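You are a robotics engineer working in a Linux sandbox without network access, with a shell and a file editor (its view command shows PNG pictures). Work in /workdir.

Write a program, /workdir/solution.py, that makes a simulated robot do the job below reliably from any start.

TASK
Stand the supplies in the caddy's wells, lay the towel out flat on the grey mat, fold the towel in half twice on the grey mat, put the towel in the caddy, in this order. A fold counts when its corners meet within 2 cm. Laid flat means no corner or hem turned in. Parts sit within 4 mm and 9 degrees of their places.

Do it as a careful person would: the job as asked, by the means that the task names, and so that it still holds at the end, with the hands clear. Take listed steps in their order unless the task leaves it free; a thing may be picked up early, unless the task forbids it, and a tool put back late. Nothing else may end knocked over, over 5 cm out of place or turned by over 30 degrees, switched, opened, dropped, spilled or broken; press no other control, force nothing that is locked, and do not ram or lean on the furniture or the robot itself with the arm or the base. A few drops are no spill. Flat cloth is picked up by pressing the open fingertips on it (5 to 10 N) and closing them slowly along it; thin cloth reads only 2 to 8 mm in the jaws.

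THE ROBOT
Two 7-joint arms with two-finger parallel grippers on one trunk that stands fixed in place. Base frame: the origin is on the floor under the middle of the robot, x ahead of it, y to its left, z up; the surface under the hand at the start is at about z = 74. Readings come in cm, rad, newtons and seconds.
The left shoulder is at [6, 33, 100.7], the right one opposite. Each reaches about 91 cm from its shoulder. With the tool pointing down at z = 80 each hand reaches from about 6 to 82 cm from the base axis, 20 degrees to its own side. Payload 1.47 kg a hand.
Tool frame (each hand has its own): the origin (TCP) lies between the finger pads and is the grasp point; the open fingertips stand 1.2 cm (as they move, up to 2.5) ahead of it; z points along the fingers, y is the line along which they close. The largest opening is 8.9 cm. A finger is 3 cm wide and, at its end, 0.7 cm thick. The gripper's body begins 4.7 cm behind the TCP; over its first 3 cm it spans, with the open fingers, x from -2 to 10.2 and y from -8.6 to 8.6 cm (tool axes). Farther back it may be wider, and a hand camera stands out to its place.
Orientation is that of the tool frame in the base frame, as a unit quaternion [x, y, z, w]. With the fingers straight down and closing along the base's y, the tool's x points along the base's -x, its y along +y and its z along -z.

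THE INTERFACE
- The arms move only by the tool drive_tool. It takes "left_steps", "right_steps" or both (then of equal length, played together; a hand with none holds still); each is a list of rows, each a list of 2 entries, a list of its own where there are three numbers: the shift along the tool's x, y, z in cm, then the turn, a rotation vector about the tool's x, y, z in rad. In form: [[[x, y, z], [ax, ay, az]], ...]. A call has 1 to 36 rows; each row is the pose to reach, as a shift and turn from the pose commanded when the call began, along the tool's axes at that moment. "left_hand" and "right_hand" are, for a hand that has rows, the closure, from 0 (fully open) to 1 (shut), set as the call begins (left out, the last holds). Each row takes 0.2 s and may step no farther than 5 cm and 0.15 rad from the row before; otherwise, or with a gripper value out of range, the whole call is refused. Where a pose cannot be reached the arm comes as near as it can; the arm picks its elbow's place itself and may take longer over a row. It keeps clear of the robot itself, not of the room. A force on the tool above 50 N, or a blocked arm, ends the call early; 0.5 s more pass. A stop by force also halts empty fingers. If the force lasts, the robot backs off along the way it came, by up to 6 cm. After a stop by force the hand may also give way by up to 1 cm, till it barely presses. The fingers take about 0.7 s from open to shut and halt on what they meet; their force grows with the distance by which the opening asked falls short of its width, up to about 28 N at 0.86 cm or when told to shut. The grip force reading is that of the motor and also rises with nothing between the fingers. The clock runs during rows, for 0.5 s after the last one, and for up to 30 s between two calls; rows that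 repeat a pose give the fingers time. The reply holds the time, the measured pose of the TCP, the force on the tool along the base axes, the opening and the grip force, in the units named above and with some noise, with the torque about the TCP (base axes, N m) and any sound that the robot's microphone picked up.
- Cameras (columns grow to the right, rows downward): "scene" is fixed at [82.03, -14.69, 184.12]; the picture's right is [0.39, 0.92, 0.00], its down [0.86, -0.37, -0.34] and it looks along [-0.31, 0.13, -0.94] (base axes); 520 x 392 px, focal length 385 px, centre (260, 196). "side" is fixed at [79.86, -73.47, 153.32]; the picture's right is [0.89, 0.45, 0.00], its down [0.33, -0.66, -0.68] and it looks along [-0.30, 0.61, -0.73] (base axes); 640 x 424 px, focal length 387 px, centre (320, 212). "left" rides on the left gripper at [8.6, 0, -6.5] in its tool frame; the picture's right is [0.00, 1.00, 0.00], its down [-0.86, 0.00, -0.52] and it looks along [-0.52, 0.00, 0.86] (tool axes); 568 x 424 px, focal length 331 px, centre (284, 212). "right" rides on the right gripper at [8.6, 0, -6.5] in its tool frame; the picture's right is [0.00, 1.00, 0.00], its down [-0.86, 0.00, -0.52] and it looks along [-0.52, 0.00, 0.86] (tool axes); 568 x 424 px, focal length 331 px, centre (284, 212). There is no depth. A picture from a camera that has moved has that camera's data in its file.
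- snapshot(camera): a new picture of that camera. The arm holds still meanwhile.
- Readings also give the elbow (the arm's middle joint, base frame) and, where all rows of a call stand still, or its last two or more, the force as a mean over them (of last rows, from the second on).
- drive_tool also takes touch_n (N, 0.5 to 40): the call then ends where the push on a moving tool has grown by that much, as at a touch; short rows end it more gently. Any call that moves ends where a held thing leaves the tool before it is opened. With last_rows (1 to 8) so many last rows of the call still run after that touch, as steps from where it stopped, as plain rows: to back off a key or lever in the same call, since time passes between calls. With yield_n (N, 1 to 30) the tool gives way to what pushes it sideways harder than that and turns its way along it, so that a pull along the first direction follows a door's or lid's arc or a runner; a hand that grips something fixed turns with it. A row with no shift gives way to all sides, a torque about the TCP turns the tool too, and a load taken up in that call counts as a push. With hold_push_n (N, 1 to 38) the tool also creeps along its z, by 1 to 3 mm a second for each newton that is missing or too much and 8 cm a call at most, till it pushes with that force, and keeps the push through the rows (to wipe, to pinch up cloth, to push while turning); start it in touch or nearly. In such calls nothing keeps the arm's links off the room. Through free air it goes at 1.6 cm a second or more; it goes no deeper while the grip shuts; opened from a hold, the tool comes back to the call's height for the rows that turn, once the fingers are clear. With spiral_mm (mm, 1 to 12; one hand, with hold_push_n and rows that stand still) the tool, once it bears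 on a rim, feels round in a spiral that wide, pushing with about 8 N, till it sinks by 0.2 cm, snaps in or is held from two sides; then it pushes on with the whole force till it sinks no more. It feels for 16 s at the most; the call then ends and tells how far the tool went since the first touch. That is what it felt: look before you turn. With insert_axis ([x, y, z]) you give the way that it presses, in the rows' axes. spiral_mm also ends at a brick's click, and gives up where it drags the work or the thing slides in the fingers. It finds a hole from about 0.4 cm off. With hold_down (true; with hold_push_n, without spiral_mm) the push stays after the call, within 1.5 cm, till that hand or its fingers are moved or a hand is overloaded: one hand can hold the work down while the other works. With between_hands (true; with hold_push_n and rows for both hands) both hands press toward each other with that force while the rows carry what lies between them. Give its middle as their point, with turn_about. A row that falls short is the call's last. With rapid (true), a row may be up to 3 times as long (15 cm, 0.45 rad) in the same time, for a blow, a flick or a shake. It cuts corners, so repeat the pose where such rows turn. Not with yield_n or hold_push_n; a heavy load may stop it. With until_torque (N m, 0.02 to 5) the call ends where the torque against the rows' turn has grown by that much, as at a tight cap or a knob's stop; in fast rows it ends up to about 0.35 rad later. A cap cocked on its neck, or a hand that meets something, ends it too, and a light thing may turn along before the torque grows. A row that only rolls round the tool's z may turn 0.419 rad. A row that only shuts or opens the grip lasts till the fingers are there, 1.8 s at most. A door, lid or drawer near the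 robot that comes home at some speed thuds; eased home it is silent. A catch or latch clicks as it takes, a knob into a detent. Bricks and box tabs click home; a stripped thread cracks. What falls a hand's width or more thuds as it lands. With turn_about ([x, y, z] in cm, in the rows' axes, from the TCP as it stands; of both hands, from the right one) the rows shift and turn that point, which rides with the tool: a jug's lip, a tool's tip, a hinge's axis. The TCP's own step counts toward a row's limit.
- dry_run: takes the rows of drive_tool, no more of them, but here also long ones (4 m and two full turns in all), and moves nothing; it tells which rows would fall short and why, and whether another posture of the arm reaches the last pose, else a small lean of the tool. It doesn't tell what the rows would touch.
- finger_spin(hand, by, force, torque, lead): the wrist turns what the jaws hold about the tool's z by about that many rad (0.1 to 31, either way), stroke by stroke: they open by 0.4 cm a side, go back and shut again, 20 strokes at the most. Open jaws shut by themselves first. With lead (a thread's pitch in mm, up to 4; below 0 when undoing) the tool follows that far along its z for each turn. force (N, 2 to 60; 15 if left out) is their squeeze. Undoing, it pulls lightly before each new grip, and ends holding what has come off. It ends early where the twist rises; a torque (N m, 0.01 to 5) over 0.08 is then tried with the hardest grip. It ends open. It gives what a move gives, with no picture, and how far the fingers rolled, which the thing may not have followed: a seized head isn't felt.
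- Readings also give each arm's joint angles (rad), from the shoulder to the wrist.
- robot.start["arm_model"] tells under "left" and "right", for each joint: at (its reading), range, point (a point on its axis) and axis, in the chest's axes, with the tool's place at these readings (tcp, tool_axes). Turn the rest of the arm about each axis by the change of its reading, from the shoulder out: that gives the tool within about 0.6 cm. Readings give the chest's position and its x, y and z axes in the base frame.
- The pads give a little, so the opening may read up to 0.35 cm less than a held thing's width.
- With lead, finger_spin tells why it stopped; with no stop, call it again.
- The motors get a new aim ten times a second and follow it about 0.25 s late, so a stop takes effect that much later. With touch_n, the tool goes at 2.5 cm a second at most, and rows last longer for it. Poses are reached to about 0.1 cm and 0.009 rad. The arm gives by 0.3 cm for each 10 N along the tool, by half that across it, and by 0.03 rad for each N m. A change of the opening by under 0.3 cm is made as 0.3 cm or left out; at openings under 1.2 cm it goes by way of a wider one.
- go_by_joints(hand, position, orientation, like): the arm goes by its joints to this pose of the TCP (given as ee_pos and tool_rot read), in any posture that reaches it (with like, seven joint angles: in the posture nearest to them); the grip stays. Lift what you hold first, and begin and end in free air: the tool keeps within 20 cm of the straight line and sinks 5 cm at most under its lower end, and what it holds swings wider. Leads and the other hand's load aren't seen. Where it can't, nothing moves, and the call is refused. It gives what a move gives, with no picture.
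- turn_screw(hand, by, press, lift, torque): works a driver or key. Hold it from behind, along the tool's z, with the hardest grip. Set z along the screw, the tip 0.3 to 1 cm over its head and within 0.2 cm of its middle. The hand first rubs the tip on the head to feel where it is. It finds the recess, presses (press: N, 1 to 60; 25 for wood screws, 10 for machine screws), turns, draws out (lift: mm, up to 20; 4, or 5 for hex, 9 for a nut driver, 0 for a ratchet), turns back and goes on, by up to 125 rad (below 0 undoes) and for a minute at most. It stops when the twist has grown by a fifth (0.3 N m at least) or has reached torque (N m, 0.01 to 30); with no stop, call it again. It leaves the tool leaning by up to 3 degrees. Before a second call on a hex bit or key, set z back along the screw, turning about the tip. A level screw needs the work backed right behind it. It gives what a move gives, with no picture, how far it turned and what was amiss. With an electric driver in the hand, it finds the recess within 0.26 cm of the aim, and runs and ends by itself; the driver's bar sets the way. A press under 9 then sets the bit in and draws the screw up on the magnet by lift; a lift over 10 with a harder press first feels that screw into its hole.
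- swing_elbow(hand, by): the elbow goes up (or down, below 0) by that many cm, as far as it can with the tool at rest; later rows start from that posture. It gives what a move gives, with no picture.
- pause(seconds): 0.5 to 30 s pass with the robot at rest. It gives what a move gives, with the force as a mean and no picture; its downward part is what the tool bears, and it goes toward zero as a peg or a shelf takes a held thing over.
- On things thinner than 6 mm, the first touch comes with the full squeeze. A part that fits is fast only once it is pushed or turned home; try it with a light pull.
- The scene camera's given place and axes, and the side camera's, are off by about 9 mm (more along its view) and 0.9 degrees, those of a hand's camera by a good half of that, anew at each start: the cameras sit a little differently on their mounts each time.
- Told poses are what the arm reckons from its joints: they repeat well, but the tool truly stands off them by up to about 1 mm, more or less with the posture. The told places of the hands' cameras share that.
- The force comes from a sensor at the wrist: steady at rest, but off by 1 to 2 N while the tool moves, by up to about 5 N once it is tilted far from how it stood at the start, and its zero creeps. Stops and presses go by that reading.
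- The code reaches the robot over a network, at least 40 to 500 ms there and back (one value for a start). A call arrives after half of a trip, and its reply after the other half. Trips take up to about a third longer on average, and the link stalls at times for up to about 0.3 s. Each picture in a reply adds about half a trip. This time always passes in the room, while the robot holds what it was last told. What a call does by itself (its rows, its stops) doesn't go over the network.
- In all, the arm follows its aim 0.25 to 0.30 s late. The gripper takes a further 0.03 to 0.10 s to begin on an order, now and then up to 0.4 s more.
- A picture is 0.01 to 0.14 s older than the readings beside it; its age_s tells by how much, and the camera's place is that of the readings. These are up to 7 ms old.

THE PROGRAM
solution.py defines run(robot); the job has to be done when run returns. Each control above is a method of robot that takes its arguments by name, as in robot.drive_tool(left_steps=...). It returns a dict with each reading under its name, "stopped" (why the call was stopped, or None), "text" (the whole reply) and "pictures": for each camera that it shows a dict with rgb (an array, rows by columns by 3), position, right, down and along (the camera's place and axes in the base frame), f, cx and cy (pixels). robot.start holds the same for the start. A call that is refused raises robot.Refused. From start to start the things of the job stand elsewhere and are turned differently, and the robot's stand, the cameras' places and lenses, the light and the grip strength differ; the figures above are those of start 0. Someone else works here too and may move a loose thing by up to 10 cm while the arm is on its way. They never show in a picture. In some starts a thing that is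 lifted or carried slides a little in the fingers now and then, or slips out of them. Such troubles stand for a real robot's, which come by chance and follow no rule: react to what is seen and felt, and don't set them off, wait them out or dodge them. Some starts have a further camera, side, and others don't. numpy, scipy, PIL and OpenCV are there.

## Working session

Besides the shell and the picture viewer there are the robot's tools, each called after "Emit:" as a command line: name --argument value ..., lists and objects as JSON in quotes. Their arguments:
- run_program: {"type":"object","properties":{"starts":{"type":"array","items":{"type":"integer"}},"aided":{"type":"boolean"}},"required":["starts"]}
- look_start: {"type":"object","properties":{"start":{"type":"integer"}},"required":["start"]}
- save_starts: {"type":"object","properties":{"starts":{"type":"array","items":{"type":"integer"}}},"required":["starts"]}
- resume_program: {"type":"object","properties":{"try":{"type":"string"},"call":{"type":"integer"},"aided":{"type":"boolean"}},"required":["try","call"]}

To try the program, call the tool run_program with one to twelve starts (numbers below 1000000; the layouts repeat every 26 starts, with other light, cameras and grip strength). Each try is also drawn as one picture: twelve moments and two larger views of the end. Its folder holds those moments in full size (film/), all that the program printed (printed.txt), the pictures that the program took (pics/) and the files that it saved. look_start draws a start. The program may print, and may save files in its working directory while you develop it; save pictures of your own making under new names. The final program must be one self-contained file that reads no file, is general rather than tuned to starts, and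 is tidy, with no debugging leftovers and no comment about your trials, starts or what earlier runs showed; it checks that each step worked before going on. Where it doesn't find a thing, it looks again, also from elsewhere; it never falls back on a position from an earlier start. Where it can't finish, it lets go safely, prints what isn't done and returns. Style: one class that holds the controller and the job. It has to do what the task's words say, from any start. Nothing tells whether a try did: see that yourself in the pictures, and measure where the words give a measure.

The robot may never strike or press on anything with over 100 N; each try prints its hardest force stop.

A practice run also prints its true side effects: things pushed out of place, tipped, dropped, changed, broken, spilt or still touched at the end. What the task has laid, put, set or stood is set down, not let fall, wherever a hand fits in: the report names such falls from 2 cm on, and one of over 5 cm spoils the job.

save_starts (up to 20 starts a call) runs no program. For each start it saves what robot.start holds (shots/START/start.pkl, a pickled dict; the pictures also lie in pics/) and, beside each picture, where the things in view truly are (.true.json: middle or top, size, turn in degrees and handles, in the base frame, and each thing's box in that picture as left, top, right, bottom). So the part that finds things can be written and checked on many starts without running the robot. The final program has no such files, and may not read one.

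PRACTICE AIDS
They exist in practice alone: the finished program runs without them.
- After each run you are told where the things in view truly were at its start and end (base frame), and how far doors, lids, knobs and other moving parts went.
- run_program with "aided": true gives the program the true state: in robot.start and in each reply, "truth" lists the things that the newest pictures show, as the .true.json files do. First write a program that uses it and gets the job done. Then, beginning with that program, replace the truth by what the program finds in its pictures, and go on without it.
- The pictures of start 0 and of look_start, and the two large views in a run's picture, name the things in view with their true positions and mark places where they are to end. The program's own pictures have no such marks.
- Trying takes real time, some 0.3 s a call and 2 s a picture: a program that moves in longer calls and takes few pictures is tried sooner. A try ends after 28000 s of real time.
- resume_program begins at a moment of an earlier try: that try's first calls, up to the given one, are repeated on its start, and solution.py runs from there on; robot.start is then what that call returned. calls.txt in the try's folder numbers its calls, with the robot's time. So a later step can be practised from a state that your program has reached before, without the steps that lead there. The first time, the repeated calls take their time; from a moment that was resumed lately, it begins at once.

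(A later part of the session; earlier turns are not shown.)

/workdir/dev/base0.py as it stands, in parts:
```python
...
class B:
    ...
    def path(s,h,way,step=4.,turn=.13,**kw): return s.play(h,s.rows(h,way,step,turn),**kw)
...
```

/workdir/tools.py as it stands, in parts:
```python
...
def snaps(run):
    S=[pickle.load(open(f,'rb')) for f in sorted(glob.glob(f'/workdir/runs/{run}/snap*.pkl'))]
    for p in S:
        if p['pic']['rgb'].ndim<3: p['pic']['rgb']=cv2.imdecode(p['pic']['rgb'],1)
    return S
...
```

```bash
cd /workdir && cat src/e_spread*
```

```text
    # ---------------------------------------------------------------- handling cloth

    def find_mat(self):
        """Finds the mat, and plans the towel's place on it within the reach of both hands."""
        self.mat = self.search(MAT, 0.15)
        if self.mat is None:
            raise RuntimeError("the grey mat was not found")
        self.main = self.nearer(self.mat.place)
        self.other = "left" if self.main == "right" else "right"
        self.side = 1 if self.other == "left" else -1
        self.mat.axes = spin(wrap(angle(self.mat.turn[:, 0]), np.pi / 2))[:2, :2] * [1, self.side]
        self.bed = np.clip([self.farthest(79) - 15, (6 - self.farthest(86)) / 3], [-8.3, 0], [-2, 1.7])

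    def farthest(self, radius, y=19):
        """How far out along its side of the mat the farther hand gets within that radius."""
        x, y = (self.on_mat(0, y) - SHOULDER[self.other][:2]) @ self.mat.axes
        return np.sqrt(max(radius ** 2 - y ** 2, 0)) - x

    def way(self, x, y):
        """A direction on the mat: x away from the robot, y toward the farther hand's side."""
        return self.mat.axes @ [x, y]

    def on_mat(self, x, y):
        return self.mat.place[:2] + self.way(x, y)

    def outline(self, pic, height=0.3, limit=22):
        """The towel's outline at that height, and which of its points are real edges.

        Blue that lies more than limit past the caddy's middle is not the towel's.
        """
        teal = cv2.erode((self.likeness(pic, "teal") > 0.5).astype(np.uint8), np.ones((5, 5), np.uint8))
        self.foreign = self.ground(pic, 5 * np.argwhere(teal[::5, ::5])[:, ::-1], 2)
        mask = (self.likeness(pic, "blue") > 0.5).astype(np.uint8)
        uv = np.argwhere(mask)
        mask[tuple(uv.T)] = (self.ground(pic, uv[:, ::-1], 0) - self.caddy.place[:2]) @ self.caddy.turn[:2, 1] < limit
        mask = cv2.morphologyEx(mask, cv2.MORPH_CLOSE, np.ones((5, 5), np.uint8))
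        uv = max(cv2.findContours(mask, cv2.RETR_EXTERNAL, cv2.CHAIN_APPROX_NONE)[0],
                 key=cv2.contourArea, default=np.zeros((1, 1, 2), int))[:, 0]
        blind = cv2.dilate(pic.hidden.astype(np.uint8), np.ones((5, 5), np.uint8), borderValue=1)
        points = self.ground(pic, uv, height)
        return Record(points=points, real=blind[uv[:, 1], uv[:, 0]] == 0,
                      area=cv2.contourArea(points.astype(np.float32)))

    def is_crowded(self, points, room=3.0):
        """Which points are too near the caddy or the other cloth for a pinch."""
        by_caddy = (abs((points - self.caddy.place[:2]) @ self.caddy.turn[:2, :2]) < [14.5, 15]).all(1)
        return by_caddy | (norm(points[:, None] - self.foreign) < room).any(1)

    def survey(self, first, size=50):
        """The towel's whole outline, looked for at that place first."""
        for xy in (first, self.on_mat(0, 0), self.in_caddy(28, -5), self.in_caddy(0, 0), self.on_mat(25, -20 * self.side)):
            for distance in (size, size + 7, size + 14):
                hand = self.main if norm(xy[:2] - self.mat.place[:2]) < 30 else self.nearer(xy)
                self.use(hand)
                seen = self.outline(self.look(hand, xy, distance, -self.bearing(hand, xy), 0.4))
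                if seen.area < 70:
                    break
                if seen.real.all() or distance > size + 10:
                    return seen.points
                xy = (seen.points.min(0) + seen.points.max(0)) / 2
        raise RuntimeError("the towel was not found")

    def spot_corner(self, hand, corner, outward, radius=4.0, height=0.3):
        """The corner near that place that juts out that way, as the hand's camera sees it now."""
        seen = self.outline(self.picture(hand), height)
        near = seen.points[seen.real & (norm(seen.points - corner) < radius)]
        tip = near[np.argmax(near @ outward)] if len(near) else None
        return tip if tip is not None and norm(tip - corner) < radius - 0.3 else None

    def pinch_pose(self, hand, middle, inward, opening, tilt):
        """The pose in which open fingertips touch down across a hem; it leans along the hem if it must."""
        yaw = self.easy(hand, middle, angle(inward) + np.pi / 2, np.pi)
        along = across(inward) * np.sign(across(inward) @ heading(self.bearing(hand, middle)))
        pose = self.reach(hand, spot(middle, 2, yaw, inward * tilt), along)
        if norm(pose[4:]) > 0.8:
            pose = self.reach(hand, spot(middle, 2, yaw, inward * tilt))
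        dip = abs(attitude(yaw, pose[4:])[2])
        return spot(middle + along * min(1.05, 2.8 * dip[0]), 0.3 + 1.5 * dip[0] + (opening / 2 + 0.7) * dip[1],
                    yaw, pose[4:])

    @staticmethod
    def above(pose, height):
        """The pose drawn back along the fingers to that much higher."""
        fingers = attitude(0, pose[4:])[:, 2]
        return pose + np.r_[fingers / min(fingers[2], -0.7) * height * [1, 1, 0], 0, 0, 0] + UP * height

    def has_cloth(self, *hands):
        return all(0.14 < self.opening(hand) < 3.5 for hand in hands)

    def pinch(self, hand, pose, opening, push=7):
        """Presses the open fingertips on the cloth, shuts them and lifts them a little."""
        self.go(hand, *[self.above(pose, height) for height in (2.5, 1, 0.5)], opening=opening, touch_n=8)
        self.hold([hand], 5, hold_push_n=push)
        self.hold([hand], 2, 0, hold_push_n=push)
        self.go(hand, self.above(pose, 2), step=2)
        return self.has_cloth(hand)

    def take_corner(self, hand, corner, inward, along=(0, 0), inset=1.0, opening=4.0, tilt=0.1, aside=1.6, radius=4.0):
        """Pinches a corner after a close look: across the tip, or across a hem that runs along."""
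        outward = -unit(inward + along)
        for more in (0, 0.6, 1.2):
            offset = aside * np.array(along) + (inset + more) * inward
            aim = self.pinch_pose(hand, corner + offset, inward, opening + more, tilt)
            if not self.hover(hand, self.above(aim, 7), opening + more):
                return False
            corner = self.spot_corner(hand, corner, outward, radius)
            if corner is None or self.is_crowded((corner + offset)[None])[0]:
                return False
            if self.pinch(hand, self.pinch_pose(hand, corner + offset, inward, opening + more, tilt), opening + more):
                return True
        return False

    def take_tip(self, hand, points, tip):
        """Pinches a tip of the outline; a hand that has to lean shuts across its lean."""
        inward = unit(points[norm(points - tip) < 6].mean(0) - tip)
        if norm(self.reach(hand, spot(tip, 2, 0))[4:]) < 0.05:
            return self.take_corner(hand, tip, inward, radius=7)
        hems = sorted((heading(angle(inward) + half) for half in (np.pi / 4, -np.pi / 4)),
                      key=lambda hem: abs(hem @ heading(self.bearing(hand, tip))))
        return self.take_corner(hand, tip, *hems, radius=7)

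    def take_edge(self, ends, **style):
        """Pinches both ends of a hem, given the other hand's end first, with the towel beyond it."""
        along = unit(ends[1] - ends[0])
        inward = across(along) * self.side
        return (self.take_corner(self.other, ends[0], inward, along, **style)
                and self.take_corner(self.main, ends[1], inward, -along, **style))

    def carry(self, ways, step=3.5, settle=0):
        """Moves hands that hold the towel; tells whether they still do."""
        return self.move(ways, step, settle) and self.has_cloth(*ways)

    def carry_both(self, *pairs, **pace):
        return self.carry(dict(zip((self.other, self.main), zip(*pairs))), **pace)

    def release(self, *hands, opening=3.0):
        self.hold(hands, 2, opening)
        self.move({hand: [self.above(self.pose(hand), 3), self.pose(hand) + UP * 10] for hand in hands}, step=3)

    def drop_towel(self):
        """Lets down on the mat whatever the hands hold of the towel."""
        for hand in (self.other, self.main):
            if hand not in self.parked and self.now[hand + "_grip_force"] > 5:
                pose = self.pose(hand)
                if self.has_cloth(hand) and pose[2] > 5:
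                    goal = self.on_mat(-12, 12 if hand == self.other else -12)
                    self.go(hand, spot(goal, pose[2], pose[3]), spot(goal, 4, pose[3]), step=3.5)
                self.release(hand)

    def stretch(self, pair, most):
        """Draws the hands apart, with poses pair(width), until the cloth pulls; gives that width, or 0."""
        slack = None
        for width in np.arange(min(self.gap(), most - 4), most, 1.2):
            self.move(dict(zip((self.other, self.main), zip(pair(width)))), step=2, settle=1)
            line = unit(self.tcp("right") - self.tcp("left"))
            pull = np.subtract(self.now["left_ft_force"], self.now["right_ft_force"]) @ line / 2
            slack = min(pull, 0.8) if slack is None else slack
            if pull > slack + 1.2:
                return width * self.has_cloth(*HANDS)
        return 0

    def gap(self):
        return norm(self.pose("left")[:3] - self.pose("right")[:3])

    # ---------------------------------------------------------------- spreading the towel

    def take_heap(self, points):
        """The main hand takes the towel by a tip that juts out, or else by its middle."""
        main, middle = self.main, points.mean(0)
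        free = points[~self.is_crowded(points, 5)]
        self.use(main)
        if np.ptp(np.vstack([free, middle]), axis=0).max() < 4 or self.floor(middle):
            aim = self.reach(main, spot(middle, 2, self.bearing(main, middle) + np.pi))
            return self.hover(main, aim + UP * 12, 5) and self.pinch(main, aim, 5)
        handy = unit(self.mat.place[:2] - middle) * min(norm(self.mat.place[:2] - middle) / 50, 0.5)
        merit = (norm(free - middle) - np.maximum(norm(free - SHOULDER[main][:2]) - 76, 0)
                 + (free - middle) @ (handy + self.random.normal(0, 0.1, 2)))
        return self.take_tip(main, points, free[np.argmax(merit)])

    def lay_long(self, first, along):
        """Hangs the towel from the main hand and draws it down in a line that ends at first."""
        main, pose = self.main, self.pose(self.main)
        yaw = self.easy(main, first, angle(along) + np.pi / 2, np.pi)
        far = max(run for run in range(30, 59) if run == 30 or norm(first + along * run - SHOULDER[main][:2]) < 82)
        up = [spot(pose, 14, pose[3]), spot((pose[:2] + self.on_mat(12, 0)) / 2, 38, pose[3]), spot(first + along * far, 54, yaw)]
        down = [spot(first + along * run, height, yaw) for run, height in ((far, 51), (min(far, 48), 45), (21, 21), (2, 4), (0, 2))]
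        if not self.carry({main: up}, settle=8) or not self.carry({main: down}):
            return False
        self.release(main)
        return True

    def find_diagonal(self, points):
        """Takes the towel by two opposite corners: whatever hangs lowest from a hand is a corner."""
        first, along = self.on_mat(-17, 13), self.way(0.707, -0.707)
        held = self.take_heap(points)
        for _ in range(3):
            if not held or not self.lay_long(first, along):
                return False
            points = self.survey(first + along * 24, 58)
            tip = points[np.argmax(norm(points - first))]
            end = points[np.argmax(norm(points - tip))]
            held = self.take_tip(self.main, points, tip)
            if held and norm(tip - end) > 46:
                return self.take_tip(self.other, points, end)
        return False

    def hem_line(self, pic, start, end):
        """How clearly a long hem shows between two corners; one under another flap doesn't."""
        marks = start + np.linspace(0.25, 0.85, 25)[:, None, None] * (end - start)
        marks = marks + np.linspace(-1.2, 1.2, 17)[:, None] * across(unit(end - start))
        lines = np.nan_to_num(self.sample(pic, "crease", (marks - pic.position[:2]) / (pic.position[2] - 0.7)))
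        return np.percentile(lines.max(1), 20) * (34 < norm(end - start) < 44)

    def find_long_hem(self):
        """Lays the towel, held by its diagonal, as two triangles; takes and lays the top one's long hem."""
        main, other, first = self.main, self.other, self.on_mat(-17, 13)
        along, out = self.way(0.707, -0.707), self.way(0.707, 0.707)
        yaws, width = [self.pose(hand)[3] for hand in (other, main)], self.gap() - 2

        def pair(width, off=21, height=30):
            return [spot(first + out * off + along * run, height, yaw) for run, yaw in zip((0, width), yaws)]

        width = self.carry_both(pair(width, 2, 14), pair(width)) and self.stretch(pair, 52)
        legs = (21, 26), (11, 13), (-1, 3), (-3, 1.5)
        if not width or not self.carry_both(*[pair(width - 1, *leg) for leg in legs], step=3):
            return False
        self.release(main)
        pic, held = self.look(main, first + along * 25 + out * 12, 44, lean=0.4), self.pose(other)[:2]
        points = self.outline(pic).points
        flaps = -99 * ((points - held) @ out < 10)
        far, near = (points[np.argmax(points @ (out + share * along) + flaps)] for share in (0.6, -0.6))
        end = points[np.argmax(points @ (along - 0.3 * out))]
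        far_line, near_line = self.hem_line(pic, held, far), self.hem_line(pic, end, near)
        if near_line > max(far_line, 2) and norm(near - SHOULDER[other][:2]) < 84:
            if not self.take_tip(main, points, end):
                return False
            self.release(other)
            return self.take_tip(other, points, near) and self.lay(False)
        return far_line > 0 and self.take_tip(main, points, far) and self.lay(False, True)

    def lay(self, toward, steep=False):
        """Hangs the towel from the long hem that the hands hold, and lays it across the mat."""
        hands, (x, y) = (self.other, self.main), self.bed + self.drift * toward
        far = self.farthest(86, y + 18.7) - x
        starts, width = [self.pose(hand) for hand in hands], self.gap() - 3
        square = angle(self.way(1, 0)) + np.pi / 2
        yaws = [pose[3] + wrap(square - pose[3], np.pi) * (not steep) for pose in starts]

        def pair(width, ahead=3 if toward else -12 - x, height=36):
            return [spot(self.on_mat(x + ahead, y + 18.7 - run), height, yaw) for run, yaw in zip((0, width), yaws)]

        if toward or not steep:
            lift = [[spot(pose, 12, pose[3]) for pose in starts]]
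        else:
            over = self.on_mat(-10, y - 8)
            high = np.sqrt(max((width + 1) ** 2 - norm(over - starts[0][:2]) ** 2, 100))
            lift = [[starts[0], spot(starts[1], 8, yaws[1])], [starts[0], spot(over, high + 2, yaws[1])],
                    [starts[0] + UP * 18, spot(over, high + 20, yaws[1])]]
        width = self.carry_both(*lift, pair(width)) and self.stretch(pair, 42)
        first = min(far, 22) if toward else -25.5 - x
        legs = (((first, 31), (first - 9, 24), (0, 12), (-10, 3), (-14, 1.2)) if toward else
                ((first, 32), (first + 10, 25), (min(far, first + 37), 4)))
        if not (width and self.carry_both(pair(width - 0.7, first, 34), step=3, settle=4)
                and self.carry_both(*[pair(width - 0.7, *leg) for leg in legs], step=3)):
            return False
        if toward:
            self.hold(hands, 2, 3.5)
            back = np.r_[self.way(-5, 0), 0, 0, 0, 0]
            lows = [spot(pose, 0.9 + 1.5 * np.sin(norm(pose[4:])), pose[3], pose[4:]) for pose in map(self.pose, hands)]
            self.move({hand: [low, low + back, low + back + UP * 10] for hand, low in zip(hands, lows)}, step=2)
        else:
            self.release(*hands)
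        return True

    def measure(self, points):
        """An outline as four corners (near ones first, the other hand's first) and its faults."""
        local = (points - self.mat.place[:2]) @ self.mat.axes
        order = [np.argmax(local @ way) for way in ((-1, 1), (-1, -1), (1, -1), (1, 1))]
        corners, bows, fills = points[order], [], []
        contour = points.astype(np.float32)
        for k, corner in enumerate(corners):
            along = unit(corners[k - 3] - corner + 1e-6)
            marks = corner + np.linspace(0.1, 0.9, 17)[:, None] * (corners[k - 3] - corner)
            bows.append(max(abs(cv2.pointPolygonTest(contour, mark.tolist(), True)) for mark in marks))
            ring = points[abs(norm(points - corner) - 3) < 0.3] - corner
            fills.append(np.ptp(wrap(np.arctan2(ring[:, 1], ring[:, 0]) - angle(along))) if len(ring) else np.pi)
        return Record(corners=corners, sides=norm(np.roll(corners, -1, 0) - corners), bows=np.array(bows),
                      angles=np.degrees(fills), area=cv2.contourArea(contour), local=local[order])

    def is_flat(self, shape):
        return (shape.area > 1190 and (abs(shape.sides - [39.6, 31.3, 39.6, 31.3]) < 1.4).all()
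                and shape.bows.max() < 1.3 and shape.angles.max() < 112)

    def is_in_bed(self, shape):
        return ((abs(shape.local) < [25, 22.5]).all()
                and shape.local[3, 0] < max(self.farthest(84, shape.local[3, 1]), self.bed[0] + 16.5))

    def has_near_hem(self, shape):
        ends = shape.corners[:2]
        return (33 < shape.sides[0] < 43 and shape.bows[0] < 6 and shape.area > 900
                and shape.local[:2, 0].min() > -25.8 and not self.is_crowded(ends).any()
                and norm(ends[0] - SHOULDER[self.other][:2]) < 84)

    def smooth(self):
        """Lays the towel anew by its near hem until it lies flat in its place; gives its shape, or None.

        The hem that trails in a lay comes out straight, so laying toward and away take turns.
        """
        toward = False
        for _ in range(6):
            shape = self.measure(self.survey(self.on_mat(*self.bed)))
            flat = self.is_flat(shape)
            if flat and self.is_in_bed(shape):
                return shape
            if flat and toward:
                self.drift = np.clip(self.drift + 0.6 * (self.bed - shape.local.mean(0)), -2, 2)
            toward = flat or not toward
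            if not (self.has_near_hem(shape) and self.take_edge(shape.corners[:2], inset=0.9, opening=3.4)
                    and self.lay(toward)):
                break
        return None

    def spread(self, xy):
        """Lays the towel, last seen at that place, out flat on the mat; gives its shape, or None."""
        return self.smooth() if self.find_diagonal(self.survey(xy)) and self.find_long_hem() else None
```

```bash
cd /workdir && cat src/f_fold*; cat dev/run_job.py; cat dev/tell.py; cat /tmp/ev.sh; cat sh2.py
```

```text
    # ---------------------------------------------------------------- folding and stowing

    def swing(self, ends, height, low, outwards):
        """Leads held hems over in an arc to (corner, offset) each; looks at the corners on the way."""
        starts = {hand: self.pose(hand) for hand in ends}

        def arc(hand, legs):
            goal = np.add(*ends[hand])
            floor = low + 1.2 * norm(self.reach(hand, spot(goal, 2, 0))[4:])
            return [spot(starts[hand][:2] + (goal - starts[hand][:2]) * share, max(height * rise, floor), starts[hand][3])
                    for share, rise in legs]

        if not self.carry({hand: arc(hand, ((0.1, 0.55), (0.3, 0.95), (0.5, 1), (0.7, 0.9), (0.7, 0.9))) for hand in ends}, 2.5):
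            return False
        for hand, outward in zip(ends, outwards):
            corner = self.spot_corner(hand, ends[hand][0], outward, 3)
            ends[hand] = ends[hand][0] if corner is None else corner, ends[hand][1]
        if not self.carry({hand: arc(hand, ((0.9, 0.55), (1, 0), (1, 0))) for hand in ends}, 2.5):
            return False
        self.release(*ends)
        return True

    def fold_once(self, flat):
        """Both hands lay the near hem on the far one.

        The top layer goes a little to the left, as the outer one takes the longer way in the next fold.
        """
        along = unit(flat.corners[2] - flat.corners[3])
        ahead = across(along) * self.side
        offset = -1.6 * ahead - 0.9 * self.side * along
        ends = {self.other: (flat.corners[3], offset + 1.6 * along), self.main: (flat.corners[2], offset - 1.6 * along)}
        return (self.take_edge(flat.corners[:2], inset=0.8, opening=3.0)
                and self.swing(ends, 7, 2, (unit(ahead - along), unit(ahead + along))))

    def far_side(self, shape):
        """A folded shape's far corners, right and left, and its directions to the left and ahead."""
        near, far = shape.corners[:2][::-self.side], shape.corners[2:][::self.side]
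        left = unit(near[1] - near[0] + far[1] - far[0])
        return *far, left, -across(left)

    def fold_again(self, strip):
        """One hand lays the strip's right end on its left end."""
        first, last, left, ahead = self.far_side(strip)
        self.use(self.main)
        return (self.take_corner(self.main, first, left, -ahead, inset=1.2, opening=3.6, tilt=0.28, aside=6)
                and self.swing({self.main: (last, -5.7 * ahead - 1.5 * left)}, 10, 2.5, [unit(ahead + left)]))

    def folded(self, shape, length, width):
        """Looks at the towel where that shape lay; gives its new shape if it has that size, else None."""
        shape = self.measure(self.survey(shape.corners.mean(0), 22 + 0.6 * length))
        excess = shape.sides - [length, width, length, width]
        return shape if -2 < excess.min() and excess.max() < 1.4 and shape.bows.max() < 1.6 else None

    def fold(self, flat):
        """Folds the towel in half twice; gives the stack's shape, or None."""
        strip = self.fold_once(flat) and self.folded(flat, 40.2, 15.6)
        return strip and self.fold_again(strip) and self.folded(strip, 20.3, 16)

    def take_stack(self, hand, corner, inward):
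        """Gathers all four corners: the fingertips stand on the mat at both sides of them, and shut."""
        yaw, side = self.easy(hand, corner, angle(inward)), across(inward)
        for width in (8.2, 7.4, 6.6, 5.8):
            if not self.hover(hand, spot(corner + 2.5 * inward, 7, yaw), WIDE):
                break
            seen = self.outline(self.picture(hand), 1.0)
            near = seen.points[seen.real & (norm(seen.points - corner) < 9)]
            if len(near) < 20:
                break
            near = near[np.argsort(near @ inward)]
            low, high = np.minimum.accumulate(near @ side), np.maximum.accumulate(near @ side)
            k = np.searchsorted(high - low, width) - 1
            corner = near[0]
            grip = self.reach(hand, spot(inward * (near[k] @ inward - 1.5) + side * (low[k] + high[k]) / 2, 0, yaw))
            grip[2] = abs(attitude(yaw, grip[4:])[2, :2]) @ [1.5, 5] - 1.25
            self.go(hand, grip + UP * 4, grip + UP * 1.5, grip + UP * 0.3, touch_n=5)
            self.hold([hand], 3, hold_push_n=4)
            if self.pose(hand)[2] > grip[2] + 0.55:
                continue
            for opening in (7.5, 6, 4, 0):
                self.hold([hand], 2, opening, hold_push_n=4)
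            self.go(hand, grip + UP * 4, spot(grip[:2] + 4 * inward, 7, yaw), step=2)
            if self.has_cloth(hand) and not self.shows_cloth(hand, corner + np.linspace(1.5, 3, 4)[:, None] * inward):
                return True
            self.go(hand, grip + UP * 3, step=2)
            self.release(hand, opening=self.opening(hand) + 2.5)
        return False

    def shows_cloth(self, hand, points):
        pic = self.picture(hand)
        return np.nan_to_num(self.sample(pic, "blue", (points - pic.position[:2]) / pic.position[2])).mean() > 0.5

    def stow(self, stack):
        """Hangs the stack from its corners, turns it a quarter and draws it down into the bin."""
        _, corner, left, ahead = self.far_side(stack)
        self.look_at_caddy()
        hand, inward = self.nearer(corner + [0, 7]), -unit(left + ahead)
        self.use(hand)
        if not self.take_stack(hand, corner, inward):
            return False
        yaw = self.pose(hand)[3]
        turned = yaw + wrap(angle(self.caddy.turn[:, 0]) - angle(ahead) - np.pi / 2)

        def over_bin(run, height, lean=0.0):
            back = self.caddy.turn[:2, :2] @ [-0.79, 0.61]
            return spot(self.in_caddy(7.8, BIN_Y - 6.1)[:2] + back * run, height, turned, back * lean)

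        up = spot(corner + 20 * inward, 22, yaw), spot(corner + 24 * inward, 30, yaw)
        if not self.carry({hand: [*up, over_bin(21, 31)]}, 3, settle=4):
            return False
        pic = self.picture(hand)
        pic.hidden |= cv2.dilate((self.likeness(pic, "blue") > 0.3).astype(np.uint8), np.ones((9, 9), np.uint8)) > 0
        self.follow_caddy([pic])
        down = over_bin(22, 28), over_bin(22, 24), over_bin(15, 18), over_bin(3, 5.5, 0.2), over_bin(0, 3.3, 0.3)
        if not self.carry({hand: down}, 2):
            return False
        self.release(hand, opening=self.opening(hand) + 2.5)
        return self.lies_in_bin(self.look_at_caddy())

    def lies_in_bin(self, pic):
        seen = self.outline(pic, 2, 8.5)
        local = (seen.points - self.in_caddy(0, BIN_Y)[:2]) @ self.caddy.turn[:2, :2]
        return 250 < seen.area < 400 and (abs(local) < [13.5, 11.5]).all()

    # ---------------------------------------------------------------- the job

    def stow_towel(self):
        """Spreads, folds and stows the towel; begins anew when one of these goes wrong."""
        self.find_mat()
        xy = self.in_caddy(28, -5)
        for _ in range(8):
            self.done = 1
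            flat = self.spread(xy)
            self.done += bool(flat)
            stack = flat and self.fold(flat)
            self.done += bool(stack)
            if stack and self.stow(stack):
                return
            self.drop_towel()
            xy = self.on_mat(*self.bed)
        raise RuntimeError("the towel did not come right")

    def run(self):
        try:
            self.prepare()
            self.stand_supplies()
            self.stow_towel()
            for name in self.empty_wells(self.look_at_caddy()):
                print(f"Not done: the {name} no longer shows in its well.")
        except (RuntimeError, self.robot.Refused) as trouble:
            print(f"Not done: {', '.join(STEPS[self.done:])} ({trouble}).")
            self.let_go()
        for hand in HANDS:
            self.park(hand)


def run(robot):
    Job(robot).run()
def C4(j): return np.array(j.truth['towel']['own_corners'])-TABLE
def rel(j):
    C=C4(j); o=j.order; D=C[o]-np.r_[C[o[0],:2],0]
    return ' '.join(f'{x:.1f},{y:.1f}' for x,y,z in D[1:])+f' z{C[:,2].max():.1f} R{norm(C[:,None,:2]-C[:,:2]).max():.1f}'
def say(*a): print(*a,end=' ',flush=True)
def after(j,name,f):
    g=getattr(j,name)
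    def w(*a,**k):
        r=g(*a,**k); f(r,*a,**k); return r
    setattr(j,name,w)
def tell(j):
    aided='truth' in j.robot.start
    op=lambda: f"{100*j.truth['towel']['lies_open']:.0f}" if aided else ''
    after(j,'stand_supplies',lambda r: say(f'sup t={j.now["t"]:.0f}'))
    after(j,'empty_wells',lambda r,p: r and say('EMPTY',r))
    after(j,'lay_long',lambda r,*a: say('L' if r else 'L!'))
    after(j,'take_corner',lambda r,h,*a,**k: r or say('c!'+h[0]))
    after(j,'stretch',lambda r,*a: r or say('w0'))
    after(j,'hem_line',lambda r,*a: say(f'h{r:.0f}'))
    after(j,'lay',lambda r,toward,steep=False: say(('T' if toward else 'S' if steep else 'A')+('' if r else '!')))
    after(j,'is_flat',lambda r,s: say(op()+('f' if r else 'n')))
    after(j,'drop_towel',lambda r: say(f'DROP{j.now["t"]:.0f}'))
    def flat(r,xy):
        if r:
            say(f't={j.now["t"]:.0f}',(r.local.mean(0)-j.bed).round(1))
            if aided:
                C=C4(j); idx=[np.argmin(norm(C[:,:2]-c)) for c in r.corners]
                R,Lf=([1,2],[0,3]) if j.side>0 else ([0,3],[1,2])
                j.order=[idx[Lf[1]],idx[Lf[0]],idx[R[0]],idx[R[1]]]
    after(j,'spread',flat)
    def folded(r,shape,length,width):
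        if aided:
            C,o=C4(j),j.order
            say('\n f1 '+' '.join('%.1f,%.1f'%tuple((C[o[a]]-C[o[b]])[:2]) for a,b in ((1,0),(2,3))) if length>30 else '| f2 '+rel(j))
        say('ok' if r else 'BAD')
    after(j,'folded',folded)
    after(j,'shows_cloth',lambda r,h,p: say(f'left{int(r)} o{j.opening(h)}'))
    after(j,'take_stack',lambda r,*a: say('G' if r else 'G!'))
    def inbin(r,pic):
        seen=j.outline(pic,2,8.5); local=(seen.points-j.in_caddy(0,BIN_Y)[:2])@j.caddy.turn[:2,:2]
        say('\n bin',r,rel(j) if aided else '',f'a{seen.area:.0f}',local.min(0).round(1),local.max(0).round(1),f't={j.now["t"]:.0f}\n')
    after(j,'lies_in_bin',inbin)
def run(robot):
    j=Dev(robot); tell(j); j.cap=1000
    try:
        j.prepare(); j.stand_supplies(); j.stow_towel(); side_snap(j); j.empty_wells(j.look_at_caddy())
        if j.now['t']<750:
            j.find_mat=lambda: None; j.stow_towel(); side_snap(j)
    except TimeUp: say('TIME')
    except RuntimeError as e: say('ERR',e)
    print({n:j.notes.count(n) for n in set(j.notes)})
def C4(j): return np.array(j.truth['towel']['own_corners'])-TABLE
def rel(j):
    C=C4(j); o=j.order; D=C[o]-np.r_[C[o[0],:2],0]
    return ' '.join(f'{x:.1f},{y:.1f}' for x,y,z in D[1:])+f' z{C[:,2].max():.1f} R{norm(C[:,None,:2]-C[:,:2]).max():.1f}'
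def say(*a): print(*a,end=' ',flush=True)
def after(j,name,f):
    g=getattr(j,name)
    def w(*a,**k):
        r=g(*a,**k); f(r,*a,**k); return r
    setattr(j,name,w)
def tell(j):
    aided='truth' in j.robot.start
    op=lambda: f"{100*j.truth['towel']['lies_open']:.0f}" if aided else ''
    after(j,'stand_supplies',lambda r: say(f'sup t={j.now["t"]:.0f}'))
    after(j,'empty_wells',lambda r,p: r and say('EMPTY',r))
    after(j,'lay_long',lambda r,*a: say('L' if r else 'L!'))
    after(j,'take_corner',lambda r,h,*a,**k: r or say('c!'+h[0]))
    after(j,'stretch',lambda r,*a: r or say('w0'))
    after(j,'hem_line',lambda r,*a: say(f'h{r:.0f}'))
    after(j,'lay',lambda r,toward,steep=False: say(('T' if toward else 'S' if steep else 'A')+('' if r else '!')))
    after(j,'is_flat',lambda r,s: say(op()+('f' if r else 'n')))
    after(j,'drop_towel',lambda r: say(f'DROP{j.now["t"]:.0f}'))
    def flat(r,xy):
        if r:
            say(f't={j.now["t"]:.0f}',(r.local.mean(0)-j.bed).round(1))
            if aided:
                C=C4(j); idx=[np.argmin(norm(C[:,:2]-c)) for c in r.corners]
                R,Lf=([1,2],[0,3]) if j.side>0 else ([0,3],[1,2])
                j.order=[idx[Lf[1]],idx[Lf[0]],idx[R[0]],idx[R[1]]]
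    after(j,'spread',flat)
    def folded(r,shape,length,width):
        if aided:
            C,o=C4(j),j.order
            say('\n f1 '+' '.join('%.1f,%.1f'%tuple((C[o[a]]-C[o[b]])[:2]) for a,b in ((1,0),(2,3))) if length>30 else '| f2 '+rel(j))
        say('ok' if r else 'BAD')
    after(j,'folded',folded)
    after(j,'shows_cloth',lambda r,h,p: say(f'left{int(r)} o{j.opening(h)}'))
    after(j,'take_stack',lambda r,*a: say('G' if r else 'G!'))
    def inbin(r,pic):
        seen=j.outline(pic,2,8.5); local=(seen.points-j.in_caddy(0,BIN_Y)[:2])@j.caddy.turn[:2,:2]
        say('\n bin',r,rel(j) if aided else '',f'a{seen.area:.0f}',local.min(0).round(1),local.max(0).round(1),f't={j.now["t"]:.0f}\n')
    after(j,'lies_in_bin',inbin)
grep -nE "SHORT|<take_corner False|<spot_corner None|<pinch False|<hover False|<go_by_joints False|<lay False|<stretch 0|>drop_towel|<lay_long|limit|SNAP.*(survey|find_long_hem)" runs/$1/log.txt | awk -v s=$2 '/lay_long/{c=1} c' | sed 's/array//g; s/  */ /g; s/wall=.*//; s/out of reach, approached as far as the arm can: //' | cut -c1-210 | head -${2:-50}
import sys
from tools import *
# usage: sh2.py RUN start:i,j,k start:i,j  [scale] [cols]
run=sys.argv[1]; ims=[]; lab=[]; rest=[a for a in sys.argv[2:] if ':' not in a]
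for a in sys.argv[2:]:
    if ':' in a:
        st,idx=a.split(':'); S=snaps(f'{run}_start{st}')
        for t in idx.split(','):
            if t.lstrip('-').isdigit(): P=[(int(t)%len(S))]
            elif '..' in t: P=range(int(t.split('..')[0]),min(len(S),int(t.split('..')[1])+1))
            else:
                P=[i for i,p in enumerate(S) if t.split('#')[0] in p['tag']]
                if '#' in t: P=P[int(t.split('#')[1]):][:1]
            for i in P:
                im=marked(S[i]); ims.append(im[:,20:588] if im.shape[1]==640 else im); lab.append(f'{st}/{i}')
sheet(ims,int(rest[1]) if len(rest)>1 else 4,'v/a.png',float(rest[0]) if rest else .6,lab)
```

```bash
cd /workdir && cat dev/hooks.py; cat tools.py; cat dev/off.py; cat dev/mock.py; ls runs | tail -15; for s in 1 3 4 6 9 10 12 14 17 20 23 25; do echo "== $s"; cat runs/020_start$s/printed.txt | head -c 900; echo; done
```

```text
import pickle, time, traceback
np.set_printoptions(precision=2, suppress=True, linewidth=220)
_log = open('log.txt', 'w', buffering=1)
def log(*a): print(*a, file=_log)
def _short(v):
    if isinstance(v, Record):
        if hasattr(v, 'rgb'): return 'pic'
        return '{' + ' '.join(f'{k}={_short(x)}' for k, x in vars(v).items() if k not in ('parts', 'hull')) + '}'
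    if isinstance(v, np.ndarray):
        if v.shape == (3, 3): return f'(yaw{np.degrees(angle(v[:,0])):.0f} z{v[:,2]})'
        return str(v) if v.size < 13 else f'array{v.shape}'
    if isinstance(v, (list, tuple)): return '[' + ','.join(_short(x) for x in v[:5]) + ']'
    if isinstance(v, float): return f'{v:.2f}'
    return str(v)[:40]
class TimeUp(Exception): pass
class Dev(Job):
    cap = 1e9
    def __init__(s, robot):
        s.truth = {}; s.n = 0; s.t0 = time.time(); s.depth = 0; s.notes = []
        super().__init__(robot); s.note(robot.start)
        snap = robot.snapshot
        class R:
            Refused = robot.Refused; start = robot.start
            def __getattr__(_, k): return getattr(robot, k)
            def snapshot(_, camera):
                rep = snap(camera=camera); s.note(rep)
                tag = '/'.join([f.name for f in traceback.extract_stack() if f.name not in ('picture', 'look', 'snapshot', 'w', '<listcomp>', '<genexpr>')][-2:])
                pic = dict(rep['pictures'][camera]); pic['rgb'] = cv2.imencode('.png', pic['rgb'])[1]
                pickle.dump(dict(pic=pic, cam=camera, truth=s.truth, tag=tag, mounts=s.mounts, read={k: v for k, v in s.now.items() if k not in ('pictures', 'truth')}), open(f'snap{s.n:03d}_{camera}.pkl', 'wb'))
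                log(' ' * s.depth, 'SNAP', s.n, camera, tag, f'wall={time.time()-s.t0:.0f}', s.tow() if s.mat is not None else ''); s.n += 1
                return rep
        s.robot = R()
    def tow(s):
        t = s.truth.get('towel')
        return '' if not t else f"{(np.array(t['own_corners'])-np.r_[s.mat.place[:2],74]).ravel().round(1)} {t['lies_open']}"
    def note(s, rep):
        for t in rep.get('truth', []) or []: s.truth[t['name']] = t
    def drive(s, steps, opening=None, **kw):
        if s.now['t'] > s.cap: raise TimeUp()
        ok = super().drive(steps, opening, **kw); s.note(s.now)
        for h in steps: log(' ' * s.depth, f'drive {h[0]} n={len(steps[h])} t={s.now["t"]:.0f} o={_short(opening)}>{s.opening(h)}', s.pose(h), 'F', np.array(s.now[h + '_ft_force']), 'q', np.array(s.now[h + '_joint angles']).round(1), *kw, (s.now['stopped'] or '')[:110])
        if s.now['stopped'] and 'limit' in s.now['stopped']: s.notes.append('FORCE')
        return ok
    def move(s, ways, *a, **kw):
        ok = super().move(ways, *a, **kw)
        if not ok and not s.now['stopped']: log('SHORT', {h: w[-1] for h, w in ways.items()}, [l for l in s.now['text'].split('\n') if 'reach' in l]); s.notes.append('short')
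        return ok
def trace(*names):
    for name in names:
        def wrapit(f, name):
            def w(s, *a, **kw):
                log(' ' * s.depth + '>' + name, *[_short(x) for x in a if not (isinstance(x, Record) and hasattr(x, 'parts'))]); s.depth += 1
                try: r = f(s, *a, **kw)
                finally: s.depth -= 1
                t = s.truth.get(a[0]) if a and isinstance(a[0], str) else None
                log(' ' * s.depth + '<' + name, _short(r), *(['TRUE', t['centre'], t['yaw'], t['tilt']] if t else []))
                return r
            return w
        if hasattr(Dev, name): setattr(Dev, name, wrapit(getattr(Dev, name), name))
trace('take_heap','lay_long','hem_line','hover','take_stack','shows_cloth','folded','shows_seated','lies_in_bin','find_diagonal','find_long_hem','lay','measure','spot_corner','pinch','take_corner','stretch','drop_towel','spread','fold_once','fold_again','stow','set_mount', 'search', 'locate', 'fit', 'examine', 'hunt', 'plan', 'pick', 'put', 'looks_seated', 'stand_supply', 'go_by_joints', 'let_go')

def quick(j):
    """calibrate, find caddy and mat"""
    j.prepare(); j.find_caddy(); j.find_mat(); log('BED',j.bed)
def side_snap(j):
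    j.robot.snapshot(camera='side' if 'side' in j.robot.start['pictures'] else 'scene')
import pickle, json, glob, numpy as np, cv2
def load(i): return pickle.load(open(f'/workdir/shots/{i}/start.pkl','rb'))
def truth(i):
    d={}
    for f in sorted(glob.glob(f'/workdir/shots/{i}/pics/*.true.json')):
        for t in json.load(open(f))['things']: d[t['name']]=t
    return d
def sheet(ims,cols,name,scale=1,labels=None):
    h=max(i.shape[0] for i in ims); w=max(i.shape[1] for i in ims)
    rows=(len(ims)+cols-1)//cols
    out=np.zeros((rows*h,cols*w,3),np.uint8)
    for k,i in enumerate(ims):
        if i.ndim==2: i=np.dstack([i]*3)
        i=np.ascontiguousarray(i.astype(np.uint8))
        if labels is not None: cv2.putText(i,str(labels[k]),(4,18),0,0.6,(255,255,0),2)
        out[k//cols*h:k//cols*h+i.shape[0],k%cols*w:k%cols*w+i.shape[1]]=i
    if scale!=1: out=cv2.resize(out,None,fx=scale,fy=scale,interpolation=cv2.INTER_AREA if scale<1 else cv2.INTER_CUBIC)
    cv2.imwrite(name,out[...,::-1])
def proj(pic,X):
    d=np.asarray(X,float)-pic['position']; z=d@pic['along']
    return np.stack([pic['cx']+pic['f']*(d@pic['right'])/z,pic['cy']+pic['f']*(d@pic['down'])/z],-1)
def snaps(run):
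    S=[pickle.load(open(f,'rb')) for f in sorted(glob.glob(f'/workdir/runs/{run}/snap*.pkl'))]
    for p in S:
        if p['pic']['rgb'].ndim<3: p['pic']['rgb']=cv2.imdecode(p['pic']['rgb'],1)
    return S
def marked(p):
    im=p['pic']['rgb'].copy()
    t=p['truth'].get('towel') if p.get('truth') else None
    if t:
        for k,u in enumerate(proj(p['pic'],t['own_corners'])):
            u=tuple(int(np.clip(x,-999,999)) for x in u); cv2.circle(im,u,4,(255,0,0),1); cv2.putText(im,str(k),(u[0]+5,u[1]-5),0,.6,(255,255,0),2)
    cv2.putText(im,str(p.get('tag','')),(5,im.shape[0]-8),0,.7,(255,255,0),2)
    return im
import sys; sys.path.insert(0,'/workdir')
from tools import *
import glob,time
np.set_printoptions(precision=2,suppress=True,linewidth=200)
exec(''.join(open(f).read() for f in sorted(glob.glob('/workdir/src/*.py'))))
def job(run,st):
    S=snaps(f'{run}_start{st}'); J=Job(Record(start=load(st%26))); J.mounts=S[-1]['mounts']
    for p in S:
        h=p['cam']
        if h in HANDS: p['P']=J.hand_picture(h,p['pic'],np.array(p['read'][h+'_ee_pos'])-TABLE,Rotation.from_quat(p['read'][h+'_tool_rot']).as_matrix(),p['read'][h+'_opening'])
    T=S[-1]['truth']
    if 'caddy' in T:
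        J.caddy=Record(place=np.r_[np.array(T['caddy']['top'][:2])+[0,3.4],0],turn=spin(np.radians(T['caddy']['yaw']-90)))
        J.mat=Record(place=np.r_[T['grey mat']['top'][:2],0],turn=np.eye(3))
    return J,S,T
def pix(P,X): return Job.pixels(P,np.asarray(X,float)-P.position)
def draw(P,X,im=None,col=(255,0,0),r=1):
    im=(P.rgb.clip(0,1.1)*230).astype(np.uint8).copy() if im is None else im
    X=np.atleast_2d(X); X=np.c_[X,np.zeros(len(X))] if X.shape[1]==2 else X
    for u in pix(P,X): cv2.circle(im,tuple(int(np.clip(v,-999,1999)) for v in u),r,col,-1 if r<3 else 1)
    return im
exec(open('/workdir/dev/off.py').read())
class Fake:
    class Refused(Exception): pass
    def __init__(s,st):
        s.start=load(st); s.now={k:v for k,v in s.start.items() if k!='pictures'}; s.poly=None; s.now['stopped']=None; s.hook=None; s.low=[]
    def drive_tool(s,**k):
        n=0
        for h in HANDS:
            if h+'_steps' in k:
                rows=np.array(k[h+'_steps']); n=len(rows); assert 1<=n<=36
                d=np.diff(np.r_[np.zeros((1,3)),rows[:,0]],axis=0); assert norm(d).max()<=5,norm(d).max()
                Rs=Rotation.from_rotvec(np.r_[np.zeros((1,3)),rows[:,1]]); a=(Rs[:-1].inv()*Rs[1:]).magnitude().max(); assert a<=.15,a
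                R=Rotation.from_quat(s.now[h+'_tool_rot']); s.now[h+'_ee_pos']=(s.now[h+'_ee_pos']+R.apply(rows[-1,0])).tolist()
                s.now[h+'_tool_rot']=(R*Rs[-1]).as_quat().tolist()
                if h+'_hand' in k: s.now[h+'_opening']=max(.3,WIDE*(1-k[h+'_hand'])); s.now[h+'_grip_force']=25*(k[h+'_hand']==1)
                s.tw(h)
        g=norm(np.subtract(s.now['left_ee_pos'],s.now['right_ee_pos'])); u=unit(np.subtract(s.now['right_ee_pos'],s.now['left_ee_pos']))
        f=3*(g>s.taut); s.now['left_ft_force']=u*f; s.now['right_ft_force']=-u*f
        s.now['t']+=.2*n+.8; return dict(s.now)
    taut=37
    def tw(s,h):
        ax=Rotation.from_quat(s.now[h+'_tool_rot']).as_matrix(); q=list(s.now[h+'_joint angles'])
        q[6]=wrap(angle(-ax[:,0])-Job.bearing(h,np.array(s.now[h+'_ee_pos']))-np.pi)*(1 if h=='left' else -1); s.now[h+'_joint angles']=q
    def go_by_joints(s,hand,position,orientation,like):
        s.now[hand+'_ee_pos']=position; s.now[hand+'_tool_rot']=orientation; s.tw(hand); s.now['t']+=3; return dict(s.now)
    def snapshot(s,camera):
        J=s.J; shot=dict(s.start['pictures'][camera]); im=np.full((424,568,3),200,np.uint8); shot['rgb']=im
        P=J.hand_picture(camera,shot,J.tcp(camera),J.axes(camera),J.opening(camera))
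        for poly,col in ((J.mat.place[:2]+box((-24.5,24.5),(-22,22),(0,))[[0,1,3,2],:2],(120,120,120)),(J.caddy.place[:2]+box((-12.5,12.5),(-13.75,13.75),(0,))[[0,1,3,2],:2],(220,130,40)),(s.poly,(50,80,190))):
            uv=np.mgrid[:424,:568][::-1].reshape(2,-1).T; xy=J.ground(P,uv,.3)
            from matplotlib.path import Path
            im.reshape(-1,3)[Path(poly).contains_points(xy)]=col
        return dict(pictures={camera:shot})
try: import matplotlib
except ImportError:
    import types
    class Path:
        def __init__(s,p): s.p=np.array(p)
        def contains_points(s,x):
            c=np.zeros(len(x),bool)
            for a,b in zip(s.p,np.roll(s.p,1,0)):
                c^=((a[1]>x[:,1])!=(b[1]>x[:,1]))&(x[:,0]<(b[0]-a[0])*(x[:,1]-a[1])/(b[1]-a[1]+1e-12)+a[0])
            return c
    m=types.ModuleType('matplotlib.path'); m.Path=Path; sys.modules['matplotlib']=types.ModuleType('matplotlib'); sys.modules['matplotlib.path']=m
def setup(st):
    J0,S,T=job('018',0); F=Fake(st); J=Job(F); F.J=J; J.mounts=J0.mounts; T=truth(st)
    J.caddy=Record(place=np.r_[np.array(T['caddy']['top'][:2])+[0,3.4],0],turn=np.eye(3))
    J.search=lambda *a: Record(place=np.r_[J.caddy.place[:2]-[-9.5,38],0],turn=np.eye(3)); J.find_mat(); J.follow_caddy=lambda p: None
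    J.park('left'); J.park('right'); return J,F
def rect(J,x0,x1,y0,y1): return J.mat.place[:2]+np.array([[x0,y0],[x1,y0],[x1,y1],[x0,y1]])
if __name__=='__main__':
  for st in (0,17,20):
    J,F=setup(st); b=J.bed[0]; print('start',st,J.bed)
    F.poly=rect(J,5,25,22,38); pts=J.survey(J.in_caddy(28,-5)); print('heap',J.take_heap(pts))
    first,along,out=J.on_mat(-17,13),J.way(.707,-.707),J.way(.707,.707)
    F.poly=np.array([first,first+along*25+out*6,first+along*50,first+along*25-out*6]); print('diag',J.find_diagonal(J.survey(first+along*25)))
    F.poly=np.array([first+along*a+out*o for a,o in ((0,-3),(19.4,21.6),(25.3,17),(31.2,21.6),(50.6,-3))])
    for k in (0,1):
        J.hem_line=lambda p,a,b,f=iter((5,1) if k else (1,5)),g=J.hem_line: (g(p,a,b),next(f))[1]
        J.stretch=lambda pair,most,g=Job.stretch: (g(J,pair,most),most-4)[1]
        J.take_tip(J.other,F.poly,first); print('hem',J.find_long_hem()); del J.hem_line
    F.poly=rect(J,b-15.6+3,b+15.7+3,-19.9,19.9); J.is_in_bed=lambda s,f=iter((0,0,1)): next(f); flat=J.smooth(); print('smooth',flat.sides)
    F.poly=rect(J,b-15.6,b+15.7,-19.9,19.9); flat=J.smooth() if 0 else J.measure(J.survey(J.on_mat(0,0))); print('f1',J.fold_once(flat))
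    F.poly=rect(J,b,b+15.7,-20,20); strip=J.folded(flat,40.2,15.6); print('f2',J.fold_again(strip))
    F.poly=rect(J,b,b+16,0,20.3); stack=J.folded(strip,20.3,16); print(stack.sides)
    J.shows_cloth=lambda h,p,f=iter((1,0)): (print('left',Job.shows_cloth(J,h,p),J.pose(h)),next(f))[1]
    rel=J.release
    def release(*h,**k): print('release at',J.pose(h[0])-np.r_[J.in_caddy(0,BIN_Y),0,0,0],J.now[h[0]+'_joint angles'][6]); rel(*h,**k)
    J.release=release
    print('stow',J.stow(stack)); F.poly=J.in_caddy(0,BIN_Y)[:2]+np.array([[-10,-8],[10,-8],[10,8],[-10,8]]); print(J.lies_in_bin(J.look_at_caddy()))
    print('out',J.take_heap(J.survey(J.in_caddy(28,-5)))); J.drop_towel(); J.let_go(); print(J.empty_wells(J.look_at_caddy()),J.now['t'])
018_start5
018_start7
019_start4
020_start1
020_start10
020_start12
020_start14
020_start17
020_start20
020_start23
020_start25
020_start3
020_start4
020_start6
020_start9
== 1
sup t=526 L L h6 h1 S 91n T 99f t=772 [ 1.1 -0.3] 
 f1 -0.1,0.7 -0.1,1.2 ok | f2 -0.3,0.2 -0.6,0.4 -0.5,-1.3 z2.2 R1.7 ok left0 o1.15 G 
 bin True 1.3,0.4 2.0,0.6 0.7,0.2 z2.0 R2.1 a256 [-8.4 -8.5] [10.6  9.1] t=886
 {}

== 3
sup t=526 L h1 h1 S 92n DROP674 L h4 h2 S 99f t=792 [0.6 0.6] 
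 f1 -0.9,0.7 0.4,1.0 ok | f2 -0.7,-0.2 0.0,1.0 6.8,-17.2 z1.7 R19.4 BAD DROP861 L L h4 h2 S! DROP997 TIME {}

== 4
sup t=274 L L L h0 h0 DROP463 L c!r DROP515 L c!r DROP554 L c!r DROP592 L c!l DROP649 L h6 h2 S 100f t=779 [ 3.1 -0.9] 
 f1 -1.1,0.9 -0.2,1.3 ok | f2 -1.2,0.5 -0.5,-0.1 1.3,-12.0 z1.8 R12.7 BAD DROP845 L L DROP952 L TIME {'short': 9}

== 6
sup t=238 L h2 h2 S! DROP344 L h5 h2 S 100f t=463 [ 2.  -0.7] 
 f1 -0.7,0.5 -0.3,0.7 ok | f2 -0.7,-0.1 -1.3,0.2 4.9,-19.6 z1.7 R20.7 BAD DROP527 L L h1 h3 A 94n T 99n A 100f t=810 [ 2.3 -1.1] 
 f1 -0.9,1.0 -0.5,1.2 ok | f2 -0.9,0.7 -0.8,-0.1 -1.0,-1.5 z2.1 R2.2 ok left0 o0.84 G 
 bin True 0.9,0.1 1.2,0.4 0.4,0.4 z2.6 R1.3 a260 [-9.8 -8.1] [9.8 8.2] t=912
 {}

== 9
sup t=293 L c!l DROP389 L h3 h1 S 82n T 100f t=577 [ 1.1 -0.6] 
 f1 -0.7,0.8 0.3,1.5 ok | f2 -0.8,0.3 0.2,0.1 0.2,-1.1 z2.0 R1.7 ok left0 o1.36 G 
 bin True -0.7,-0.8 0.6,-1.7 -0.8,-2.1 z1.9 R2.2 a275 [-8.3 -9.1] [11.1  9.8] t=698
 L L h6 h0 S 100f t=871 [1.  2.3] 
 f1 -0.1,0.5 -0.7,1.1 ok | f2 -0.1,0.2 -0.9,1.0 -0.4,-1.0 z2.2 R2.1 ok left0 o0.95 G 
 bin True 1.5,0.3 2.3,0.8 1.3,0.5 z2.4 R2.4 a254 [-9.8 -7.4] [10.2  8.5] t=996
 {}

== 10
sup t=290 L h7 h1 S 83n DROP440 L h0 h0 DROP527 L h0 h0 DROP618 L h0 h0 DROP709 L h4 h0 S 88n T 99f t=921 [-0.9  0.7] 
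 f1 0.5,0.3 1.6,1.5 BAD DROP967 L TIME {'short': 4, 'FORCE': 1}

== 12
sup t=251 L c!l DROP321 L c!r DROP366 c!r DROP374 L c!r DROP415 L h1 h7 S 88n T! DROP589 L h3 h0 S 100f t=728 [ 2.9 -0.8] 
 f1 0.2,0.3 0.2,1.0 ok | f2 0.2,0.0 0.2,0.9 0.0,-1.0 z2.1 R1.9 ok left0 o0.93 G 
 bin True 1.6,0.0 1.2,-1.9 -0.1,-2.2 z2.0 R2.8 a285 [-9.  -7.4] [11.7  8.1] t=836
 {'short': 1}

== 14
sup t=460 L w0 DROP609 L L h4 h1 S 96n T 91n A 96n T 94n TIME {}

== 17
sup t=255 L h1 h11 A 100f T 99f t=463 [0.  0.1] 
 f1 -0.3,1.4 1.1,1.5 ok | f2 -0.3,0.6 0.9,0.9 0.0,-0.6 z2.3 R1.7 ok left0 o0.95 G 
 bin True -2.7,-3.5 -1.6,-5.1 -3.0,-4.7 z1.4 R5.6 a277 [-9.1 -8.5] [11.3  7.8] t=574
 L L L DROP699 L h4 h0 S 100f t=822 [1.2 1.8] 
 f1 -0.6,0.4 0.4,1.6 ok | f2 -0.7,0.2 0.4,-0.2 -0.2,-1.2 z2.7 R1.5 ok left0 o0.99 G 
 bin True 1.1,1.0 2.1,0.0 1.6,0.1 z2.1 R2.1 a254 [-8.1 -8.7] [10.2  8.7] t=933
 {}

== 20
sup t=293 L! DROP328 L DROP412 L DROP502 L DROP587 L h0 h1 DROP681 L c!l DROP742 L c!l DROP810 L c!l DROP874 ERR the towel did not come right {'short': 17}

== 23
sup t=277 L h3 h2 S 98n T 100f t=476 [ 0.5 -0.6] 
 f1 -0.9,1.0 0.6,1.1 ok | f2 -0.8,0.5 -0.2,2.3 -0.7,1.2 z2.0 R2.3 ok left0 o0.73 G 
 bin True 0.1,-0.4 2.2,-1.8 1.4,-1.6 z1.9 R2.8 a259 [-10.9  -8.9] [8.6 8.1] t=596
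 L L h3 h0 S 70n DROP760 L h4 h0 S 100f T 99f t=932 [-0.4  1.6] 
 f1 -0.2,0.8 -0.1,1.1 ok | f2 0.0,0.1 -0.4,1.2 -0.1,-0.8 z2.1 R2.0 ok TIME {}

== 25
sup t=419 L c!l DROP522 L h0 h10 DROP619 c!r DROP632 L DROP716 L L h0 h9 DROP862 L h1 h8 S 42n DROP995 TIME {}
```

```bash
cd /workdir && cat > /tmp/cad.py <<'E'
import sys; sys.path.insert(0,'/workdir')
from tools import *
S=snaps(sys.argv[1]); last=None
for i,p in enumerate(S):
    t=p['truth'].get('caddy')
    if t:
        v=(t['top'],t['yaw'])
        if v!=last: print(i,p['tag'],p['read']['t'],v)
        last=v
E
python3 /tmp/cad.py 020_start14; sh /tmp/ev.sh 020_start14 30
```

```text
0 run/prepare 4.6 ([44.5, 5.4, 74.4], 90.0)
16 stand_supply/looks_seated 103.0 ([44.6, 5.3, 74.4], 90.0)
21 stand_supply/looks_seated 151.5 ([44.9, 5.3, 74.4], 91.0)
69 take_corner/spot_corner 555.7 ([44.9, 5.0, 74.4], 91.0)
70 take_corner/spot_corner 566.1 ([44.8, 3.0, 74.4], 92.0)
71 spread/survey 617.4 ([52.7, -5.4, 74.4], 86.0)
78 spread/find_long_hem 736.3 ([53.0, -5.1, 74.4], 87.0)
83 smooth/survey 844.5 ([45.9, -7.1, 74.4], 77.0)
86 take_corner/spot_corner 867.0 ([46.3, -7.3, 74.4], 79.0)
91 smooth/survey 973.2 ([43.2, -7.5, 74.4], 76.0)
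639: <lay_long True
641: SNAP 65 right find_diagonal/survey 
643: SNAP 66 right find_diagonal/survey 
672: <pinch False
684: <pinch False
717: <stretch 0
720:>drop_towel
733: SNAP 71 right spread/survey 
757: <lay_long True
759: SNAP 73 right find_diagonal/survey 
779: <lay_long True
781: SNAP 75 right find_diagonal/survey 
833: SNAP 78 right spread/find_long_hem 
883: SNAP 80 right smooth/survey 
950: SNAP 83 right smooth/survey 
952: SNAP 84 right smooth/survey 
1023: SNAP 87 right smooth/survey 
1025: SNAP 88 right smooth/survey 
1094: SNAP 91 right smooth/survey 
1096: SNAP 92 right smooth/survey 
```

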